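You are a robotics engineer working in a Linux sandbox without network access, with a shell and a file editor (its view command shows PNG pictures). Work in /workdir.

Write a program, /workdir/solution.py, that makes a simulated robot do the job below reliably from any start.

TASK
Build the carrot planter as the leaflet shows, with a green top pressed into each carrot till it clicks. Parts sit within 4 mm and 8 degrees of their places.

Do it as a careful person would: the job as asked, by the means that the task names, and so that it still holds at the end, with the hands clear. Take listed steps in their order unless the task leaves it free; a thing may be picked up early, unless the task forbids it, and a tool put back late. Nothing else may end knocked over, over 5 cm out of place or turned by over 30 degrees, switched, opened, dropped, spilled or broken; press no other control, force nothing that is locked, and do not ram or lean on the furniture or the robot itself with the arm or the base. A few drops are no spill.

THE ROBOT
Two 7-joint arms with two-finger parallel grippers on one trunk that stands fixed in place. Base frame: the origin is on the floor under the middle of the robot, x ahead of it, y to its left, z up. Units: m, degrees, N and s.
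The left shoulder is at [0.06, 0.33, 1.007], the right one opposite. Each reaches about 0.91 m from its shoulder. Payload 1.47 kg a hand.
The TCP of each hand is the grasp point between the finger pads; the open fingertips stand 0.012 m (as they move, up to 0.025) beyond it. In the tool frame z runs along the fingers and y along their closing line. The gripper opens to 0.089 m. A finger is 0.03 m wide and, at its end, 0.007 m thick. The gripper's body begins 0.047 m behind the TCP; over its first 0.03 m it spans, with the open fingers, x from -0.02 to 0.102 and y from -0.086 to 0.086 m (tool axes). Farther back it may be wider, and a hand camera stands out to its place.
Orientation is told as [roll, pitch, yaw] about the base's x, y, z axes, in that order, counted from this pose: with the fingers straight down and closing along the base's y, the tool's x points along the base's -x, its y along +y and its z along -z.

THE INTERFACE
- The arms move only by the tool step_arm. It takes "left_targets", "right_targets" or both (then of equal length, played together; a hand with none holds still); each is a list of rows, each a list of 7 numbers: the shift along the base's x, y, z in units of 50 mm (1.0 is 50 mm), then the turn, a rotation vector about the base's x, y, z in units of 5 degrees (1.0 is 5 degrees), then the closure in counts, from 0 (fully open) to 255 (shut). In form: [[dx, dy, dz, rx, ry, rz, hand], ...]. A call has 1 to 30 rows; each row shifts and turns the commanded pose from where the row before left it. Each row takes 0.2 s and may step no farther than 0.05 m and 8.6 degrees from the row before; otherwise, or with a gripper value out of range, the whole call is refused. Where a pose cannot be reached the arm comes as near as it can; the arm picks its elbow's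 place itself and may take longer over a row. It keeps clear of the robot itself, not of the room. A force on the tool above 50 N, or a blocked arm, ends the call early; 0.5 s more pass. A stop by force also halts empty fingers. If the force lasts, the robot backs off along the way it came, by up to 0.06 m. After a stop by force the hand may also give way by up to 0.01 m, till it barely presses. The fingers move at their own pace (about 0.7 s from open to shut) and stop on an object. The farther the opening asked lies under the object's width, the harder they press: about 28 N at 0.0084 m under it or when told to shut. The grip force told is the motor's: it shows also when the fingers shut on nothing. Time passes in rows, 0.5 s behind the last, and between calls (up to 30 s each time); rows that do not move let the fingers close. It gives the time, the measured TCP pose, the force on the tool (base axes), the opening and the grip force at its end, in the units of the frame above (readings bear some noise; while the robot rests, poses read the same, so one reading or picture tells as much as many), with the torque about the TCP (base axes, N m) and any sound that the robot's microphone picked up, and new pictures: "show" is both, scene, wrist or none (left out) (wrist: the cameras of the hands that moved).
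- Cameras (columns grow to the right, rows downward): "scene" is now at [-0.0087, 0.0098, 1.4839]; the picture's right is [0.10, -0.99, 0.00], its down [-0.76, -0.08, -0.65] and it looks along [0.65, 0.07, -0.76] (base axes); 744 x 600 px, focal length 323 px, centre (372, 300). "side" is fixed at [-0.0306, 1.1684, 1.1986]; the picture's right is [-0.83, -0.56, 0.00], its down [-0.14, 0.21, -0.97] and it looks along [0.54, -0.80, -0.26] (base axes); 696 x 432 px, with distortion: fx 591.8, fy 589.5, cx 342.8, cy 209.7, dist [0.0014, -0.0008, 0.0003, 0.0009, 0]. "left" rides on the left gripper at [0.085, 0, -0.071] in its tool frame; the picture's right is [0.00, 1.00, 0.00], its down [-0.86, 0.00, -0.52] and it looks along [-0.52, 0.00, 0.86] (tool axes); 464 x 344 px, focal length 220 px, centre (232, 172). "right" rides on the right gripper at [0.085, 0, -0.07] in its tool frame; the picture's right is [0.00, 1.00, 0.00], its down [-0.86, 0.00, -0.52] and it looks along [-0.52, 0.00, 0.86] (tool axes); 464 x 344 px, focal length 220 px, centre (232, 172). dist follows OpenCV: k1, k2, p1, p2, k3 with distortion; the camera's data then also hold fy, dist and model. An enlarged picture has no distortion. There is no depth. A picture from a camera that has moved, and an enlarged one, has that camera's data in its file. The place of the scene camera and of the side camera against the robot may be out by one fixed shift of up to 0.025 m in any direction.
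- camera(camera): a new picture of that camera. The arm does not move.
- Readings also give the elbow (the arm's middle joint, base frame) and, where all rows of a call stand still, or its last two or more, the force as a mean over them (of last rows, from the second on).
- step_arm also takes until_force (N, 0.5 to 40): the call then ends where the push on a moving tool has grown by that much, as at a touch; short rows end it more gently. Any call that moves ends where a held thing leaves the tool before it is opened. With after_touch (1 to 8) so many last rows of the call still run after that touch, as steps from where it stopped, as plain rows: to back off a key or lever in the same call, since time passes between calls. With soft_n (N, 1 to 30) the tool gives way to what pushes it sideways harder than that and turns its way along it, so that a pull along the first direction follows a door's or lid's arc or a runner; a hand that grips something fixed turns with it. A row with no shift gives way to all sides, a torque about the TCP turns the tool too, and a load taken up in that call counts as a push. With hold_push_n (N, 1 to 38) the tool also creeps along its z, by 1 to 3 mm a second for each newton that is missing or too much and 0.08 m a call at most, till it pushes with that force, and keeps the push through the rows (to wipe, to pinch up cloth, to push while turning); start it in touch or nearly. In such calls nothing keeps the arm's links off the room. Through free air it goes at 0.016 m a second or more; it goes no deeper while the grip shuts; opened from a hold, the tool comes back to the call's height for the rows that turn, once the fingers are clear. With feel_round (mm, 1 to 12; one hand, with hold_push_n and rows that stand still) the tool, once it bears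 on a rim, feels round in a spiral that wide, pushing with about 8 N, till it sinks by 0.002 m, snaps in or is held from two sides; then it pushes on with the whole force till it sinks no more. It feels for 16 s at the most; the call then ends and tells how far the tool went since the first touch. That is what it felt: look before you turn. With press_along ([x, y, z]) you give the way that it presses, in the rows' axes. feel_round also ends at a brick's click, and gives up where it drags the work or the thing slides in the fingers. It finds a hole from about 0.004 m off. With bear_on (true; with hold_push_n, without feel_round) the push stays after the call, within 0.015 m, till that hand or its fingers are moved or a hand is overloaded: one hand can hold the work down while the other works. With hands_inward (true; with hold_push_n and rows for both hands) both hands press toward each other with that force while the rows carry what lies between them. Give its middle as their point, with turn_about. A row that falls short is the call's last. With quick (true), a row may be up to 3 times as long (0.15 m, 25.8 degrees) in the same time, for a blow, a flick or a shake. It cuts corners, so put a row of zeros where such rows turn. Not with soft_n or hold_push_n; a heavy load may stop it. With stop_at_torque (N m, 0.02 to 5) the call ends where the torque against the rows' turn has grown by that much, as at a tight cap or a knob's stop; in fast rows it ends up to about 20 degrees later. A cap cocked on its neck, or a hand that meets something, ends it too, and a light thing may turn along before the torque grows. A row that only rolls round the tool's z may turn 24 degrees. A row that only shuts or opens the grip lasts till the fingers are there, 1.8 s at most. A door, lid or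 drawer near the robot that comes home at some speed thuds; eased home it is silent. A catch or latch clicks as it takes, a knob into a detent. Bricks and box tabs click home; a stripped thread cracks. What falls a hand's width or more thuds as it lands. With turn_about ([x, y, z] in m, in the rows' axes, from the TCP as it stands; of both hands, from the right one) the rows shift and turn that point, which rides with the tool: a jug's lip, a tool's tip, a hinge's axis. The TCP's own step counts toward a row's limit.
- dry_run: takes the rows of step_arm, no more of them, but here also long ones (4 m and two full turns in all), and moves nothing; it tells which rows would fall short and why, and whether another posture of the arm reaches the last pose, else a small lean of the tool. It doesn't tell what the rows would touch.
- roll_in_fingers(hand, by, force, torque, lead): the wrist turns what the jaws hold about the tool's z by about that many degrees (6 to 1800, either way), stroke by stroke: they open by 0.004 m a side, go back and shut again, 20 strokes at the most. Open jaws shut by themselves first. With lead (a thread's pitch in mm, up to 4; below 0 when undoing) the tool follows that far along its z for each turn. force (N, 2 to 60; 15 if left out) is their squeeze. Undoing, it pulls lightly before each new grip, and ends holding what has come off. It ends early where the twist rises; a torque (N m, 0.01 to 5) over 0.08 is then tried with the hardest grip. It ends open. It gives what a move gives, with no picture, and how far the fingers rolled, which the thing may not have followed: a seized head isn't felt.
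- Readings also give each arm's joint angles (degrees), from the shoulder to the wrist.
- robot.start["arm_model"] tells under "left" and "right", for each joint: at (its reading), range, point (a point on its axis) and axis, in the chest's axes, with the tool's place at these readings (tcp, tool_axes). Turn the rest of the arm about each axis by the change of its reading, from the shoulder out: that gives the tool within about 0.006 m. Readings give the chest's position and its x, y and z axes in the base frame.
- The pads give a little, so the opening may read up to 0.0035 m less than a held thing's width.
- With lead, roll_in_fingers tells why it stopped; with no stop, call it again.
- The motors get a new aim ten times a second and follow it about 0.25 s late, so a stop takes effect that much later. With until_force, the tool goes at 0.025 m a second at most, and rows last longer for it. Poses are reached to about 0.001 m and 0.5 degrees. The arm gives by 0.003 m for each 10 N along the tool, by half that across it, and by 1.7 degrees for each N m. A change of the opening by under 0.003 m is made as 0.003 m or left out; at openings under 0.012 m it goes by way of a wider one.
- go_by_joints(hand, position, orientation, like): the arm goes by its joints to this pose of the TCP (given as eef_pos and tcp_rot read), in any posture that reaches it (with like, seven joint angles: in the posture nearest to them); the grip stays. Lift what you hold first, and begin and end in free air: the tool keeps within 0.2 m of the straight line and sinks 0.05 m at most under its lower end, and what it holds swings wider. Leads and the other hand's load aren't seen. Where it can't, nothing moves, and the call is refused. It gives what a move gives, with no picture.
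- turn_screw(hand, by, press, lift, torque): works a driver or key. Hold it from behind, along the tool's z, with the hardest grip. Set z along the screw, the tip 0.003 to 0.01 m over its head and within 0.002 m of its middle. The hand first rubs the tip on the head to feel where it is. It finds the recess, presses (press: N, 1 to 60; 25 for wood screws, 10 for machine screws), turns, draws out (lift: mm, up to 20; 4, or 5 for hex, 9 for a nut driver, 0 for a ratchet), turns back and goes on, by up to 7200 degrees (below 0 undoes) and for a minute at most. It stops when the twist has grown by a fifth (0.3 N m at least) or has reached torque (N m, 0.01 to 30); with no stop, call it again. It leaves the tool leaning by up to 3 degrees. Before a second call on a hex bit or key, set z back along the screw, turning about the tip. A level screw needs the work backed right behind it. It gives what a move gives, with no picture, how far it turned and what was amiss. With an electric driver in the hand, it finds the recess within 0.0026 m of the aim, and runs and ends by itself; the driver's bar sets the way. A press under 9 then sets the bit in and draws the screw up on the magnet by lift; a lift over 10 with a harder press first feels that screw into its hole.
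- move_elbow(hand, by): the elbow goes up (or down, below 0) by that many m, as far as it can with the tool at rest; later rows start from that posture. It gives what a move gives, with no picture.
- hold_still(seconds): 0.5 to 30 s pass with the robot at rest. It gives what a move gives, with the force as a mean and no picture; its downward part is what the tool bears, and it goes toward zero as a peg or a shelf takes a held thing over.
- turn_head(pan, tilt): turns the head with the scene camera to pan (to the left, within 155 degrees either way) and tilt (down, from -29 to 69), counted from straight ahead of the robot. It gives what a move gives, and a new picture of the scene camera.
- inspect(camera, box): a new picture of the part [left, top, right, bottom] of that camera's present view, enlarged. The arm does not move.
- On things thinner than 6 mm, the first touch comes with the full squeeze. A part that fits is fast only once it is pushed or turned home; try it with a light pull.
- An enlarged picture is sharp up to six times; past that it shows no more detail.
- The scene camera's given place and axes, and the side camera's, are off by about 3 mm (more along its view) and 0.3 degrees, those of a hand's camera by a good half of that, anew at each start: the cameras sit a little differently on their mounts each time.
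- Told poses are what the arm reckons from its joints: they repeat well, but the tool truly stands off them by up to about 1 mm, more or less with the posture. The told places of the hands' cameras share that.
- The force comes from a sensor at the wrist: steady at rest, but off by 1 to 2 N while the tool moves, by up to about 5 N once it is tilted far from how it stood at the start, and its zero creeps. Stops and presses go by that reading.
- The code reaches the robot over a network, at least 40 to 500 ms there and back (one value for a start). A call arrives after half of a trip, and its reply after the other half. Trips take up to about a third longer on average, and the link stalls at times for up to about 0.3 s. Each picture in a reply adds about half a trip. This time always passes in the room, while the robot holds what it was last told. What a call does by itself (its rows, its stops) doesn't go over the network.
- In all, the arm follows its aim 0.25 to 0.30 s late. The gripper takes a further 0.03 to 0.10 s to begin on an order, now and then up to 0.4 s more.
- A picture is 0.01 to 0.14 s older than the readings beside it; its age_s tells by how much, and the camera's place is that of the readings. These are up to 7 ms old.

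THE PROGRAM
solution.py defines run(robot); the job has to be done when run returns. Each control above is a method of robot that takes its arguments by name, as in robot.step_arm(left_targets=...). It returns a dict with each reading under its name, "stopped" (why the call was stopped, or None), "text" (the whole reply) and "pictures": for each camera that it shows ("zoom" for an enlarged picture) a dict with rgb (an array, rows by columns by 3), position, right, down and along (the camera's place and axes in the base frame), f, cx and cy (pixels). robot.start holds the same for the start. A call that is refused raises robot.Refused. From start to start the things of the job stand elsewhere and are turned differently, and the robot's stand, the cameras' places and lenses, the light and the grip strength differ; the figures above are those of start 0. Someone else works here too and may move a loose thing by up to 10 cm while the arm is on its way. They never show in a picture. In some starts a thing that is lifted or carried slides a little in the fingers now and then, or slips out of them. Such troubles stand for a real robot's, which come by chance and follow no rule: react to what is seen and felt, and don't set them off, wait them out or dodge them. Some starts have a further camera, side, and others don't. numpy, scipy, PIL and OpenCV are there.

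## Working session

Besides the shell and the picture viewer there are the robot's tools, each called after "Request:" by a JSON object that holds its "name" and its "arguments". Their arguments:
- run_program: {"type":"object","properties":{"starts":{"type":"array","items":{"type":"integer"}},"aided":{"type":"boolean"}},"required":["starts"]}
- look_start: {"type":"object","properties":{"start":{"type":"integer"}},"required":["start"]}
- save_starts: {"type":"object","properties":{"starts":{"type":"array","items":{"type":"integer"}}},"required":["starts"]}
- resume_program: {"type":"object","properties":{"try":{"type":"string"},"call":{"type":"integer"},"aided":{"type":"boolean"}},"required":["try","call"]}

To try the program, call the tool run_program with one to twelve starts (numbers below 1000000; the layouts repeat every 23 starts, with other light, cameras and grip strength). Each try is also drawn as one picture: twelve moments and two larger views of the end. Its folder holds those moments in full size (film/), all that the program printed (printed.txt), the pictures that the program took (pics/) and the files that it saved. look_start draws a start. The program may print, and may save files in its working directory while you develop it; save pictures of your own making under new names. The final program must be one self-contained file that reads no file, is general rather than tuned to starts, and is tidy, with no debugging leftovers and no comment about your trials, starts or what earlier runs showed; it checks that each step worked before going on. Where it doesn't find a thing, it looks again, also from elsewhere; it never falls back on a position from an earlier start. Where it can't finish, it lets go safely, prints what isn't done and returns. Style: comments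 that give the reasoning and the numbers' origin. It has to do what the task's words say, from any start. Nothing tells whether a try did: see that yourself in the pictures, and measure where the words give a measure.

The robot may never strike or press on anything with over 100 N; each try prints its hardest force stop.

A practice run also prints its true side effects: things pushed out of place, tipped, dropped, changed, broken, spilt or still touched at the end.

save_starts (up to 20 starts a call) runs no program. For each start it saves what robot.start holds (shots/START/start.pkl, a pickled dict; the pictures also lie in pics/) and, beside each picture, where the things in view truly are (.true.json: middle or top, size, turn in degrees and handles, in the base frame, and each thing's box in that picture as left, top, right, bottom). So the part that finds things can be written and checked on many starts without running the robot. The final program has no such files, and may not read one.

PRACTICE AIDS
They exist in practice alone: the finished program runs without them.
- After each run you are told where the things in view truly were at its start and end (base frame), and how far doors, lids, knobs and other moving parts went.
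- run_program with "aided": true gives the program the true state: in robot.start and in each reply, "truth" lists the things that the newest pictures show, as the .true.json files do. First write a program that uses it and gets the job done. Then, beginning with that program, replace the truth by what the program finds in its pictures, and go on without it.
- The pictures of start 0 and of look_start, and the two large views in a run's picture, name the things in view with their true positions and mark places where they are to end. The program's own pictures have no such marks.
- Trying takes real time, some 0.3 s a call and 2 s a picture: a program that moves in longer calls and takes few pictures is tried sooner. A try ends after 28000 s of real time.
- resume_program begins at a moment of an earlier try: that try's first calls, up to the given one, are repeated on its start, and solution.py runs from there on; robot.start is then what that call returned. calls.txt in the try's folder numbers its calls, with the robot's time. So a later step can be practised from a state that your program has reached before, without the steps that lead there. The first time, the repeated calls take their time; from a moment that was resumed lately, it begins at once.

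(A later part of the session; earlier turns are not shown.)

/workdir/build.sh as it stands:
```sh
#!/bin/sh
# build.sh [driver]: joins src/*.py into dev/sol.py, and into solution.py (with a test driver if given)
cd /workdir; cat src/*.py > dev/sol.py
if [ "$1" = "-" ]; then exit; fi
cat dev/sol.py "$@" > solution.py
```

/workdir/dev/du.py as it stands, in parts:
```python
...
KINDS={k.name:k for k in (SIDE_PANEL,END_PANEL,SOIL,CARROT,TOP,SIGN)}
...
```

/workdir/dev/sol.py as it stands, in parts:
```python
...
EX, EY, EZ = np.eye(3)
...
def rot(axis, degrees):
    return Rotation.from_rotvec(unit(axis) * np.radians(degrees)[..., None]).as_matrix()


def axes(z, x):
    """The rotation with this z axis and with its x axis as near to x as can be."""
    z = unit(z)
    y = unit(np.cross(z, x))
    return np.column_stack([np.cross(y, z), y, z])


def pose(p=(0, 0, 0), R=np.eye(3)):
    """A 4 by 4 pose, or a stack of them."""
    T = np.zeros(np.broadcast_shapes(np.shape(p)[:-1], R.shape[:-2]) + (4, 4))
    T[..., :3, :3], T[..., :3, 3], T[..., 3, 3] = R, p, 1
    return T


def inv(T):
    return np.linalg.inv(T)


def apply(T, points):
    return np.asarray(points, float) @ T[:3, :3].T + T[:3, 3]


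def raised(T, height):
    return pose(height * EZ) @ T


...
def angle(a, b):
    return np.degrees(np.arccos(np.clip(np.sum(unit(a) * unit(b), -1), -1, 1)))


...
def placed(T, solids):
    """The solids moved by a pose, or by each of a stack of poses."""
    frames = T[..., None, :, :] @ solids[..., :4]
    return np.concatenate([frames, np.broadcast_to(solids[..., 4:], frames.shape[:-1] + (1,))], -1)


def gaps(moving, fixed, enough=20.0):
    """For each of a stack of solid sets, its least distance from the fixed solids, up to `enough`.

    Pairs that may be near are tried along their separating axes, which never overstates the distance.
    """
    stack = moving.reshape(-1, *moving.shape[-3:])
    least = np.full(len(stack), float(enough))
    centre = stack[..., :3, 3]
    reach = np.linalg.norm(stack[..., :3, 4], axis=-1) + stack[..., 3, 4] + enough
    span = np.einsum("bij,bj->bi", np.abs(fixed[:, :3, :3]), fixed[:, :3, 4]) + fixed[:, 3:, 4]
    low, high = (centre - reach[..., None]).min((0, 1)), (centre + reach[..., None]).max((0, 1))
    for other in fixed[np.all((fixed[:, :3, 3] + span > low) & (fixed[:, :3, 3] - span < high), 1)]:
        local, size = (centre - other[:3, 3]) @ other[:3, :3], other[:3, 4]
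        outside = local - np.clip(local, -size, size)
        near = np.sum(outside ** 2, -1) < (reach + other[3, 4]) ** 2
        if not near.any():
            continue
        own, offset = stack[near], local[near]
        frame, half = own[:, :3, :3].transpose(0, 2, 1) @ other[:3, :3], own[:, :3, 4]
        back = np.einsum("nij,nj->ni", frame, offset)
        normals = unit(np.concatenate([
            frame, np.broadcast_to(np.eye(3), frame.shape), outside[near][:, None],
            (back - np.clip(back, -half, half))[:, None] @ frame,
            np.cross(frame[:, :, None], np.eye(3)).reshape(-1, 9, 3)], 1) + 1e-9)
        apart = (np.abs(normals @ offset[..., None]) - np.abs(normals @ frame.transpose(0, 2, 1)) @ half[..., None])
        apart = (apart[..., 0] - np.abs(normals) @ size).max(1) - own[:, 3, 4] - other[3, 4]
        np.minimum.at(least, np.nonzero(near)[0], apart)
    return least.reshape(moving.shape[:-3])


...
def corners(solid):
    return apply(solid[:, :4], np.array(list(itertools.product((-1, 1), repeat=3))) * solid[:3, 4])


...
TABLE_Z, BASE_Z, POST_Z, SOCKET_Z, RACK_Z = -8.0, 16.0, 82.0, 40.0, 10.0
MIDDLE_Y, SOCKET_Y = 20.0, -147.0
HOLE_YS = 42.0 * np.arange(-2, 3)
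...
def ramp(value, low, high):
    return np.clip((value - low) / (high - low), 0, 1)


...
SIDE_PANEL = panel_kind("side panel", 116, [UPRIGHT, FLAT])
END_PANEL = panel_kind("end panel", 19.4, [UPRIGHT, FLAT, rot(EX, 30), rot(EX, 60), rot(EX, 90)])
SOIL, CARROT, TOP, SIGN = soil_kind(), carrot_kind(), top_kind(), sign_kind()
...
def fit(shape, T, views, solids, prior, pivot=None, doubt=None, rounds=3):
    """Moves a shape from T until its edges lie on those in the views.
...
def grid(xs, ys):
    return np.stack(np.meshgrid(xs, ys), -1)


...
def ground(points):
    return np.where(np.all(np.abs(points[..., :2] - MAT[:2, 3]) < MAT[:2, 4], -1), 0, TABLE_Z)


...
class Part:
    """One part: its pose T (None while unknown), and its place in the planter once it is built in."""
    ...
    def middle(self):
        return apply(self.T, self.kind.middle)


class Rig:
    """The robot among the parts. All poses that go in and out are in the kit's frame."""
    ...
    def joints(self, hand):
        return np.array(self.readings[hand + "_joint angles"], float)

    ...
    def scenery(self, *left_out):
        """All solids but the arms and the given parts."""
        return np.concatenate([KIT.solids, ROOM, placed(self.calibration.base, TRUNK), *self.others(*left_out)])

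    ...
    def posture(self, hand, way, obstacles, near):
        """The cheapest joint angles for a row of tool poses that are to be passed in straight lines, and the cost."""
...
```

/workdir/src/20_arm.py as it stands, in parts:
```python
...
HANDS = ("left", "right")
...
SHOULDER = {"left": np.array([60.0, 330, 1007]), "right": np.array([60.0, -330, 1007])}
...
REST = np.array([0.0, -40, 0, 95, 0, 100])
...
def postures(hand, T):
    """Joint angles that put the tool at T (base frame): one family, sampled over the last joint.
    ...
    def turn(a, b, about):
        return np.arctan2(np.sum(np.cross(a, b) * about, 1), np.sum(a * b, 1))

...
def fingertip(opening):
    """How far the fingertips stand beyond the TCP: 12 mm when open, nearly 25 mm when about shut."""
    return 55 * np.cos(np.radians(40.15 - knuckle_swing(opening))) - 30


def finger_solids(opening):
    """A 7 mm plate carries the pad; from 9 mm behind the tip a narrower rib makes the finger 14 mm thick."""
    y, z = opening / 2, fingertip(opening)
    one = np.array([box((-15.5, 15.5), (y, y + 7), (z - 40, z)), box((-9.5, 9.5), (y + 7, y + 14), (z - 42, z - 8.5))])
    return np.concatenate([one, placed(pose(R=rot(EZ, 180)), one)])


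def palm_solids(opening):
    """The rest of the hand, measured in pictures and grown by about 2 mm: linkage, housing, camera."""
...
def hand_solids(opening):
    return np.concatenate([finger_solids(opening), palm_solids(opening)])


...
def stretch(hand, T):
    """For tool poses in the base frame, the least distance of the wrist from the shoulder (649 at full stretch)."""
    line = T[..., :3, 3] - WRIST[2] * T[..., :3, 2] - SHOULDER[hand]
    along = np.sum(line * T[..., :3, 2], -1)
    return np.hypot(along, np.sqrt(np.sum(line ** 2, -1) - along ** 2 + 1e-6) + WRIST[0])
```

```bash
cd /workdir && cat > src/60_plan.py <<'E'
# ----------------------------------------------------------------------------------------------------------
# Choosing a grasp that suits both where a part lies and where it is to go
# ----------------------------------------------------------------------------------------------------------

# The hand comes in along its fingers from this far, lifts a part by this much, and halts this far over a mouth.
APPROACH, LIFT, HOVER = 55.0, 50.0, 28.0


class Pinch:
    """All the ways of closing the jaws across one spot of a part, as tool poses in the part's frame.

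    The hand may swing round the closing line, and the spot may lie on the pads at several depths behind the
    fingertips and offsets from their middle. `cost` tells how unwelcome the pinch is, `play` how much wider
    the jaws stand on each side as they come. A `rough` pinch only serves to bring the part into the open.
    """

    def __init__(self, spot, closing, width, depths, offsets=(0,), cost=0.0, play=5.0, rough=False):
        self.spot, self.width, self.play, self.rough = np.array(spot, float), width, play, rough
        swing, depth, offset = np.array(list(itertools.product(range(36), depths, offsets)), float).T
        R = rot(closing, 10 * swing) @ axes(closing, EY if closing[0] else EX)[:, [1, 2, 0]]
        on_pad = np.column_stack([offset, 0 * offset, fingertip(width) - depth])
        self.grasps = pose(self.spot - np.einsum("nij,nj->ni", R, on_pad), R).reshape(36, -1, 4, 4)
        self.costs = (cost + 8 / depth + (offset / 8) ** 2).reshape(36, -1)


class Handling:
    """How a kind of part is handled.

    `turns` leave it as good as before, `entry` is how deep it goes into its place, `slide` how much of that
    it may slide on its own where the fingers can't follow, and `release` how far each finger then opens.
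    """

    def __init__(self, pinches, turns, entry, slide, release):
        self.pinches, self.turns = pinches, np.array(turns)
        self.entry, self.slide, self.release = entry, slide, release


def across_top(degrees):
    """A pinch on the rim of a lying top, at a slant to its width."""
    closing, along = (rot(EX, degrees) @ axis for axis in (EY, EZ))
    rim = TOP.corners[np.abs((TOP.corners - 35 * EZ) @ along) < 15] @ closing
    return Pinch(35 * along[2] * along + closing * (rim.max() + rim.min()) / 2, closing, np.ptp(rim), (2, 3.5),
                 (-6, 0, 6), cost=4, play=3, rough=True)


HANDLING = {
    SIDE_PANEL: Handling([Pinch((0, y, 40), EX, 6, (13,), cost=abs(y) / 20, play=7) for y in (0, 40)]
                         + [Pinch((0, y, 27), EZ, 54, (2, 6), (-8, 0, 8), cost=8 + y / 20) for y in (0, 40)],
                         SIDE_PANEL.same, POST_Z - BASE_Z, 52, 4),
    END_PANEL: Handling([Pinch((0, 0, 49), EX, 6, (5,), play=6),
                         Pinch((0, 0, 44), EY, 38.8, (2, 6), (-8, 0, 8), cost=6, play=4)],
                        END_PANEL.same, POST_Z - BASE_Z, 40, 4),
    SOIL: Handling([Pinch((0, y, 4), EX, 58, (3, 8), cost=y / 15) for y in (0, 42)], SOIL.same, 12, 6, 4),
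    CARROT: Handling([Pinch((0, 0, 86), EY, 29, (5, 10), (-8, 0, 8), play=4),
                      Pinch((0, 0, 55), EY, 27.5, (5, 8), cost=3, play=3, rough=True)],
                     pose(R=rot(EZ, np.arange(0, 360, 15))), 70, 12, 2.5),
    TOP: Handling([Pinch((0, 0, 45), EY, 32, (2, 3.3, 8), (-11, -6, 0, 6, 11), play=3),
                   Pinch((0, 0, 38), EX, 8, (12,)), *map(across_top, range(30, 180, 30))], TOP.same, 10, 2, 2),
    SIGN: Handling([Pinch(spot, side * closing, width, depths, cost=cost) for side in (-1, 1)
                    for spot, closing, width, depths, cost in (((0, 0, 112), EX, 7, (13,), 0),
                                                               ((0, 0, 62), EY, 10, (3, 10), 1),
                                                               ((0, 0, 62), EX, 10, (3, 10), 1),
                                                               ((0, 0, 106), EY, 72, (2, 10), 2))],
                   SIGN.same, SOCKET_Z - BASE_Z, 4, 4)}


def tightness(tools, width, play, obstacles):
    """The cost of putting the hand at each of the poses with its jaws a little open; infinite if it won't fit.

    The first two obstacles are the table and the mat, which the fingertips may all but touch.
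    """
    costs = np.full(tools.shape[:-2], np.inf)
    fits = tools[..., 2, 2] < 0.2
    total = np.zeros(np.count_nonzero(fits))
    for solids, others, least, ample in ((finger_solids(width + 2 * play), obstacles[2:], 0.5, 4),
                                         (palm_solids(width + 2 * play), obstacles, 2, 14),
                                         (finger_solids(width + 2 * play), obstacles[:2], 0.7, 0.8),
                                         (finger_solids(width), obstacles[:2], 0.7, 0.8)):
        if not fits.any():
            return costs
        gap = gaps(placed(tools[fits], solids), others, ample)
        fits[fits], total = gap > least, (total + 4 * ramp(gap, ample, least) ** 2)[gap > least]
    costs[fits] = total
    return costs


class Move:
    """A way to bring a part to a goal: which hand, which pinch, and the tool's pose on the part at both ends."""

    def __init__(self, part, hand, pinch, grasp, turn, goal, slide):
        self.part, self.hand, self.pinch, self.grasp = part, hand, pinch, grasp
        self.turn, self.goal, self.slide = turn, goal, slide


def backed(T, distance):
    return T @ pose(-distance * EZ)


def way_cost(rig, hand, tool, rise, opening, obstacles, near):
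    """Postures for the tool's pose, drawn back and raised; and their cost, if the hand is free between them."""
    passed = np.array([T for share in (0.15, 0.35, 0.65, 1)
                       for T in (backed(tool, share * APPROACH), raised(tool, share * rise))])
    if gaps(placed(passed, hand_solids(opening)), obstacles, 1).min() < 0.3:
        return None, np.inf
    return rig.posture(hand, [backed(tool, APPROACH), tool, raised(tool, rise)], obstacles, near)


def plan(rig, part, goals, aside=False, ignore=None):
    """The cheapest Move that brings the part to one of the goal poses, or None.

    All grasps are first priced by the room around the hand. The arm's postures take longer to work out, so
    they are priced only for the cheapest grasp of the moment, until one stays the cheapest.
    """
    handling, obstacles = HANDLING[part.kind], rig.scenery(part, ignore)
    ends = [part.T @ handling.turns, (np.array(goals)[:, None] @ handling.turns).reshape(-1, 4, 4)]
    slides = [0] if aside else np.linspace(0, handling.slide, int(handling.slide / 3) + 2)
    rises = LIFT, (LIFT if aside else handling.entry + HOVER)
    rows, room, slid, tools = [], [[], []], [], []
    for pinch in handling.pinches:
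        if pinch.rough and not aside:
            continue
        costs = pinch.costs + np.where(gaps(placed(pinch.grasps, palm_solids(pinch.width)), part.kind.solids) < 3, np.inf, 0)
        picks = ends[0][:, None, None] @ pinch.grasps
        costs = costs + tightness(picks, pinch.width, pinch.play, obstacles) + 3 * (1 + picks[..., 2, 2])
        swings, variants = np.nonzero(costs.min(0) < np.inf)
        puts = ends[1][:, None] @ pinch.grasps[swings, variants]
        put_costs, heights = np.full(puts.shape[:2], np.inf), np.zeros(puts.shape[:2])
        for slide in slides:
            worth = put_costs > 0.3 * slide
            again = np.full(worth.shape, np.inf)
            again[worth] = tightness(raised(puts[worth], slide), pinch.width, handling.release, obstacles) + 0.3 * slide
            heights[again < put_costs], put_costs = slide, np.minimum(again, put_costs)
        rows += [(pinch, pinch.grasps[s, v], len(tools) + s) for s, v in zip(swings, variants)]
        tools += list(pinch.grasps[:, 0])
        room[0].append(costs[:, swings, variants])
        room[1].append(put_costs)
        slid.append(heights)
    if not rows:
        return None
    room, slid, group = [np.hstack(costs) for costs in room], np.hstack(slid), [row[2] for row in rows]
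    # Grasps that differ only by the spot on the pads share their postures.
    lengths = [np.array([stretch(hand, inv(rig.calibration.base) @ end[:, None] @ np.array(tools)) for hand in HANDS])
               for end in ends]
    guessed = [np.where(length > 642, np.inf, 2.5 + 4 * ramp(length, 570, 640)) for length in lengths]
    priced, chains = [np.full(length.shape, np.nan) for length in lengths], {}
    for step in range(250):
        costs = [room[e] + np.where(np.isnan(priced[e]), guessed[e] + 0.04 * step, priced[e])[:, :, group] for e in (0, 1)]
        totals = costs[0].min(1) + costs[1].min(1)
        h, row = np.unravel_index(totals.argmin(), totals.shape)
        if totals[h, row] == np.inf:
            break
        (pinch, grasp, g), hand, chosen = rows[row], HANDS[h], [cost[h, :, row].argmin() for cost in costs]
        for e, i in enumerate(chosen):
            if np.isnan(priced[e][h, i, g]):
                slide, near = (slid[i, row], chains[0, h, chosen[0], g][2]) if e else (0, rig.joints(hand))
                chains[e, h, i, g], priced[e][h, i, g] = way_cost(
                    rig, hand, raised(ends[e][i] @ grasp, slide), rises[e] - slide,
                    pinch.width + 2 * (handling.release if e else pinch.play), obstacles, near)
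                break
        else:
            move = Move(part, hand, pinch, grasp, handling.turns[chosen[0]], ends[1][chosen[1]], slid[chosen[1], row])
            move.cost, move.chains = totals[h, row], [chains[e, h, i, g] for e, i in enumerate(chosen)]
            move.steps, move.detail = step, np.array([room[0][chosen[0], row], room[1][chosen[1], row], priced[0][h, chosen[0], g], priced[1][h, chosen[1], g]])
            return move
    return None


def open_spots(rig, part):
    """A few free spots to lay a part on, in easy reach and with its upper end toward the nearer shoulder."""
    spots = np.pad(grid(np.arange(-225, 40, 15.0), np.arange(-540, 541, 20.0)).reshape(-1, 2), ((0, 0), (0, 1)))
    shoulders = apply(rig.calibration.base, [SHOULDER[hand] for hand in HANDS])
    toward = (shoulders[np.linalg.norm(spots[:, None] - shoulders, axis=2).argmin(1)] - spots)[:, :2]
    lying = part.kind.rests[np.argmin([np.ptp((part.kind.corners @ R.T)[:, 2]) for R in part.kind.rests])]
    chosen = []
    for swerve in (0, -50, 50, -90, 90):
        R = rot(EZ, np.degrees(np.arctan2(toward[:, 1], toward[:, 0])) + swerve) @ lying
        poses = pose(spots - R @ part.kind.middle, R)
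        points = part.kind.corners @ R.swapaxes(1, 2) + poses[:, None, :3, 3]
        levels = ground(spots[:, None] + 1.3 * (points - spots[:, None]))
        poses[:, 2, 3] += levels[:, 0] - points[..., 2].min(1)
        room = gaps(placed(poses, part.kind.solids), rig.scenery(part)[2:], 45)
        costs = (np.abs(np.linalg.norm(toward, axis=1) - 500) / 50 + np.linalg.norm(spots - part.middle, axis=1) / 150
                 + 6 * ramp(room, 45, 10))
        costs[(np.ptp(levels, axis=1) > 0) | (room < 10) | (points[..., 0].min(1) < -250)] = np.inf
        chosen += [poses[costs.argmin()]] * bool(costs.min() < np.inf)
    return chosen


PLACES = {SIDE_PANEL: [pose((x, MIDDLE_Y, BASE_Z)) for x in (26, -26)],
          END_PANEL: [pose((0, MIDDLE_Y + y, BASE_Z), rot(EZ, 90)) for y in (-123, 123)],
          SOIL: [pose((0, MIDDLE_Y, BASE_Z + 54))],
          CARROT: [pose((0, MIDDLE_Y + y, 8)) for y in HOLE_YS],
          TOP: [pose((0, MIDDLE_Y + y, 98)) for y in HOLE_YS[::-1]],
          SIGN: [pose((0, SOCKET_Y, BASE_Z))]}


E
./build.sh -; cd dev; cat c8.log; cat > c9.py <<'E'
from du import *
import types
LAY=pickle.load(open('layouts.pkl','rb'))
def fake(B,parts):
    st={'pictures':{}}
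    for h in HANDS: st[h+'_joint angles']=np.append(REST,0);st[h+'_opening']=.088
    P=[]
    for n,T in parts: P.append(Part(KINDS[n]));P[-1].T=T.copy()
    rig=Rig(types.SimpleNamespace(start=st),P);rig.calibration.base=B;return rig
def desc(m):
    pk=m.part.T@m.turn@m.grasp; pt=m.goal@m.grasp; pad=apply(inv(m.grasp),m.pinch.spot)
    return f"{m.hand[0]} w{m.pinch.width:.0f} d{fingertip(m.pinch.width)-pad[2]:.1f} o{pad[0]:.0f} tilt {angle(pk[:3,2],-EZ):.0f}>{angle(pt[:3,2],-EZ):.0f} az{np.degrees(np.arctan2(pt[1,2],pt[0,2])):.0f} slide {m.slide:.0f} cost {m.cost:.1f} {m.detail.round(1)} n{m.steps}"
def go(rig,verbose=True):
    for kind,places in PLACES.items():
        for place in places:
            for tries in range(4):
                t0=time.time()
                loose=[p for p in rig.parts if p.kind is kind and p.place is None]
                if not loose: break
                ms=[m for m in (plan(rig,p,[place]) for p in loose) if m]
                if ms:
                    m=min(ms,key=lambda m:m.cost)
                    if verbose or m.cost>17: print('  ',kind.name,m.part.middle.round(),desc(m),f'{time.time()-t0:.1f}s')
                    m.part.T=m.part.place=m.goal; rig.readings[m.hand+'_joint angles']=m.chains[1][0];break
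                ms=[m for m in (plan(rig,p,open_spots(rig,p),True) for p in loose) if m]
                if not ms:
                    bl=[o for o in rig.parts if o.place is None and o not in loose and any(np.linalg.norm(o.middle-p.middle)<130 and plan(rig,p,open_spots(rig,p),True,o) for p in loose)]
                    ms=[m for m in (plan(rig,p,open_spots(rig,p),True) for p in bl) if m]
                if not ms: print('   FAIL',kind.name,place[:3,3],[p.middle.round() for p in loose]); loose[0].T=loose[0].place=place;break
                m=min(ms,key=lambda m:m.cost);print('   ASIDE',m.part.kind.name,m.part.middle.round(),m.goal[:3,3].round(),desc(m),f'{time.time()-t0:.1f}s'); m.part.T=m.goal
if __name__=='__main__':
    for s in map(int,sys.argv[2:]):
        print('layout',s,inv(LAY[s][0])[:2,3].round()); go(fake(*LAY[s]),sys.argv[1]=='v')
E
export OMP_NUM_THREADS=1; python c9.py v 2
```

```text
007_start2 L2  0.5/0.93 0.7/0.88 0.5/0.84 1.1/0.88 0.8/0.92 1.6/0.82 | 0.7 0.2 1.2 1.0 1.5 | 1.0 0.8 1.2 1.1 0.5
layout 2 [715. 131.]
   side panel [-92.  -0.  28.] l w6 d13.0 o-0 tilt 30>30 az-90 slide 0 cost 3.0 [1.  0.  1.3 0.7] n2 0.2s
   side panel [-138.   -0.   28.] l w6 d13.0 o-0 tilt 10>10 az-90 slide 0 cost 4.9 [0.7 0.  1.9 2.4] n2 0.1s
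   end panel [-130.  330.   28.] l w6 d5.0 o-0 tilt 30>30 az-0 slide 29 cost 13.5 [2.  8.7 0.8 1.9] n2 0.2s
   end panel [-130.  250.   28.] l w6 d5.0 o0 tilt 1>0 az-0 slide 26 cost 13.0 [1.6 7.8 1.6 2. ] n2 0.1s
   soil board [-202.   -0.   16.] l w58 d8.0 o0 tilt 30>30 az-90 slide 0 cost 3.5 [1.4 0.  1.4 0.7] n2 0.1s
   carrot [-232.  297.   12.] l w29 d10.0 o-8 tilt 20>70 az-45 slide 0 cost 6.2 [2.  0.  2.3 1.9] n7 3.1s
   carrot [-84. 524.   5.] l w29 d5.0 o8 tilt 16>70 az-45 slide 0 cost 6.0 [2.7 0.  1.3 2. ] n2 1.9s
   carrot [-213.  357.   14.] l w29 d10.0 o8 tilt 16>70 az-45 slide 0 cost 6.4 [1.9 0.  2.2 2.3] n2 1.5s
   carrot [-242.  172.   13.] l w29 d5.0 o0 tilt 17>70 az-30 slide 5 cost 6.5 [1.7 1.4 1.4 1.9] n2 0.9s
   carrot [-92. 250.  13.] l w29 d5.0 o-8 tilt 24>90 az-30 slide 2 cost 10.8 [4.5 2.3 1.3 2.7] n4 0.3s
   ASIDE top [-148. -260.    6.] [-168. -187.    8.] r w53 d2.0 o6 tilt 5>3 az25 slide 0 cost 11.8 [10.1  0.   0.9  0.7] n2 2.2s
   top [-195. -200.    6.] l w32 d3.3 o0 tilt 3>90 az0 slide 0 cost 6.6 [2.4 0.  2.  2.2] n2 0.2s
   ASIDE top [-144. -327.    6.] [-184. -275.    8.] r w53 d2.0 o6 tilt 5>3 az-31 slide 0 cost 14.3 [12.1  0.   0.9  1.3] n2 1.6s
   ASIDE top [-210. -260.    6.] [-168. -187.    8.] l w32 d3.3 o0 tilt 3>3 az25 slide 0 cost 4.9 [2.4 0.  1.8 0.7] n2 1.7s
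   ASIDE top [-195. -200.    6.] [-168. -187.    8.] l w32 d3.3 o0 tilt 3>3 az25 slide 0 cost 4.3 [2.4 0.  1.7 0.2] n2 1.7s
   ASIDE top [-195. -200.    6.] [-168. -187.    8.] l w32 d3.3 o0 tilt 3>3 az25 slide 0 cost 4.3 [2.4 0.  1.7 0.2] n2 1.8s
   top [-195. -200.    6.] l w32 d3.3 o0 tilt 3>90 az0 slide 0 cost 5.8 [2.4 0.  1.7 1.7] n2 0.2s
   ASIDE top [  -9. -348.    6.] [-162. -484.   -0.] r w53 d2.0 o6 tilt 10>9 az49 slide 0 cost 17.0 [13.   0.   2.8  1.2] n3 1.2s
   ASIDE top [-180. -460.   -2.] [-150. -462.   -0.] r w32 d3.3 o0 tilt 3>3 az-4 slide 0 cost 4.3 [2.4 0.  1.1 0.7] n2 1.2s
   ASIDE top [-180. -460.   -2.] [-150. -462.   -0.] r w32 d3.3 o0 tilt 3>3 az-4 slide 0 cost 3.7 [2.4 0.  1.  0.3] n2 1.2s
   ASIDE top [-180. -460.   -2.] [-150. -462.   -0.] r w32 d3.3 o0 tilt 3>3 az-4 slide 0 cost 3.7 [2.4 0.  1.  0.3] n2 1.2s
   top [-180. -460.   -2.] r w32 d3.3 o0 tilt 3>90 az0 slide 0 cost 5.4 [2.4 0.  1.  1.9] n2 0.1s
   sign [  47. -291.   62.] r w10 d10.0 o0 tilt 41>40 az0 slide 0 cost 5.3 [2.5 0.  1.9 0.8] n2 0.1s
```

```bash
cd /workdir && ls -la . src dev && cat build.sh && cat dev/c8.log | tail -20
```

```text
.:
total 100
drwxr-xr-x  8 agent agent  4096 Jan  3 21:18 .
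drwxr-xr-x 22 root  root   4096 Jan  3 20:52 ..
-rwxr-xr-x  1 agent agent   220 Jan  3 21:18 build.sh
drwxr-xr-x  2 agent agent  4096 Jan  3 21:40 dev
drwxr-xr-x  2 agent agent  4096 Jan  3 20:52 pics
drwxr-xr-x 19 agent agent  4096 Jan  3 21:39 runs
drwxr-xr-x 30 agent agent  4096 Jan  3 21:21 shots
-rw-r--r--  1 agent agent 61078 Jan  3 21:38 solution.py
drwxr-xr-x  2 agent agent  4096 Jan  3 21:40 src
drwxr-xr-x  3 agent agent  4096 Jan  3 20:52 start0

dev:
total 3136
drwxr-xr-x 2 agent agent    4096 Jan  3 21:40 .
drwxr-xr-x 8 agent agent    4096 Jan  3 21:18 ..
-rw-r--r-- 1 agent agent     614 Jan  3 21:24 c1.py
-rw-r--r-- 1 agent agent    1521 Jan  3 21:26 c2.py
-rw-r--r-- 1 agent agent    2160 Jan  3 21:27 c3.py
-rw-r--r-- 1 agent agent    1847 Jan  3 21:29 c4.py
-rw-r--r-- 1 agent agent    1508 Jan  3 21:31 c5.py
-rw-r--r-- 1 agent agent     986 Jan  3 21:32 c6.py
-rw-r--r-- 1 agent agent     252 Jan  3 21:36 c7.py
-rw-r--r-- 1 agent agent     341 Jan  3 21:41 c8.log
-rw-r--r-- 1 agent agent    1027 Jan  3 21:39 c8.py
-rw-r--r-- 1 agent agent    2239 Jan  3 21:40 c9.py
-rw-r--r-- 1 agent agent 2919277 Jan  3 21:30 colours.pkl
-rw-r--r-- 1 agent agent     254 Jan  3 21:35 d1.py
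-rw-r--r-- 1 agent agent    2043 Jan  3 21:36 drv_common.py
-rw-r--r-- 1 agent agent    2776 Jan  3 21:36 du.py
-rw-r--r-- 1 agent agent    3038 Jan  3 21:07 explore_base.py
-rw-r--r-- 1 agent agent   16987 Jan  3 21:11 fit7.pkl
-rw-r--r-- 1 agent agent    8307 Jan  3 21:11 fitkit.py
-rw-r--r-- 1 agent agent    3568 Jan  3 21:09 groups7.pkl
-rw-r--r-- 1 agent agent    3396 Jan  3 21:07 kin.py
-rw-r--r-- 1 agent agent    8648 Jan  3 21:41 layouts.pkl
-rw-r--r-- 1 agent agent    1579 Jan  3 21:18 ov_arm.py
-rw-r--r-- 1 agent agent     278 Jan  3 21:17 scene7.pkl
-rw-r--r-- 1 agent agent   70347 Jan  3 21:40 sol.py
-rw-r--r-- 1 agent agent   75804 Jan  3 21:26 starts.pkl
-rw-r--r-- 1 agent agent    1759 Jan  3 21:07 t1.py
-rw-r--r-- 1 agent agent    3420 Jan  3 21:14 t2.py
-rw-r--r-- 1 agent agent    3459 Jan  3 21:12 util.py

src:
total 88
drwxr-xr-x 2 agent agent  4096 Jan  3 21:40 .
drwxr-xr-x 8 agent agent  4096 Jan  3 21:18 ..
-rw-r--r-- 1 agent agent  5990 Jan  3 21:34 10_geometry.py
-rw-r--r-- 1 agent agent  7398 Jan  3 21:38 20_arm.py
-rw-r--r-- 1 agent agent 10655 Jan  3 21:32 30_models.py
-rw-r--r-- 1 agent agent 18169 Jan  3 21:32 40_vision.py
-rw-r--r-- 1 agent agent 14534 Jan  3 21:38 50_rig.py
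-rw-r--r-- 1 agent agent  2035 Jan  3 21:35 55_find.py
-rw-r--r-- 1 agent agent 11566 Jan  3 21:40 60_plan.py
#!/bin/sh
# build.sh [driver]: joins src/*.py into dev/sol.py, and into solution.py (with a test driver if given)
cd /workdir; cat src/*.py > dev/sol.py
if [ "$1" = "-" ]; then exit; fi
cat dev/sol.py "$@" > solution.py
007_start2 L2  0.5/0.93 0.7/0.88 0.5/0.84 1.1/0.88 0.8/0.92 1.6/0.82 | 0.7 0.2 1.2 1.0 1.5 | 1.0 0.8 1.2 1.1 0.5
007_start9 L9  0.6/0.90 0.6/0.93 0.4/0.80 0.4/0.84 0.5/0.92 0.9/0.84 | 0.5 1.3 0.7 1.2 1.2 | 0.6 0.8 0.4 0.6 0.4
008_start12 L12  0.4/0.93 0.4/0.93 0.6/0.85 0.8/0.85 0.7/0.93 0.5/0.79 | 0.6 0.7 0.5 0.4 0.7 | 0.7 0.7 0.8 0.7 1.5
```

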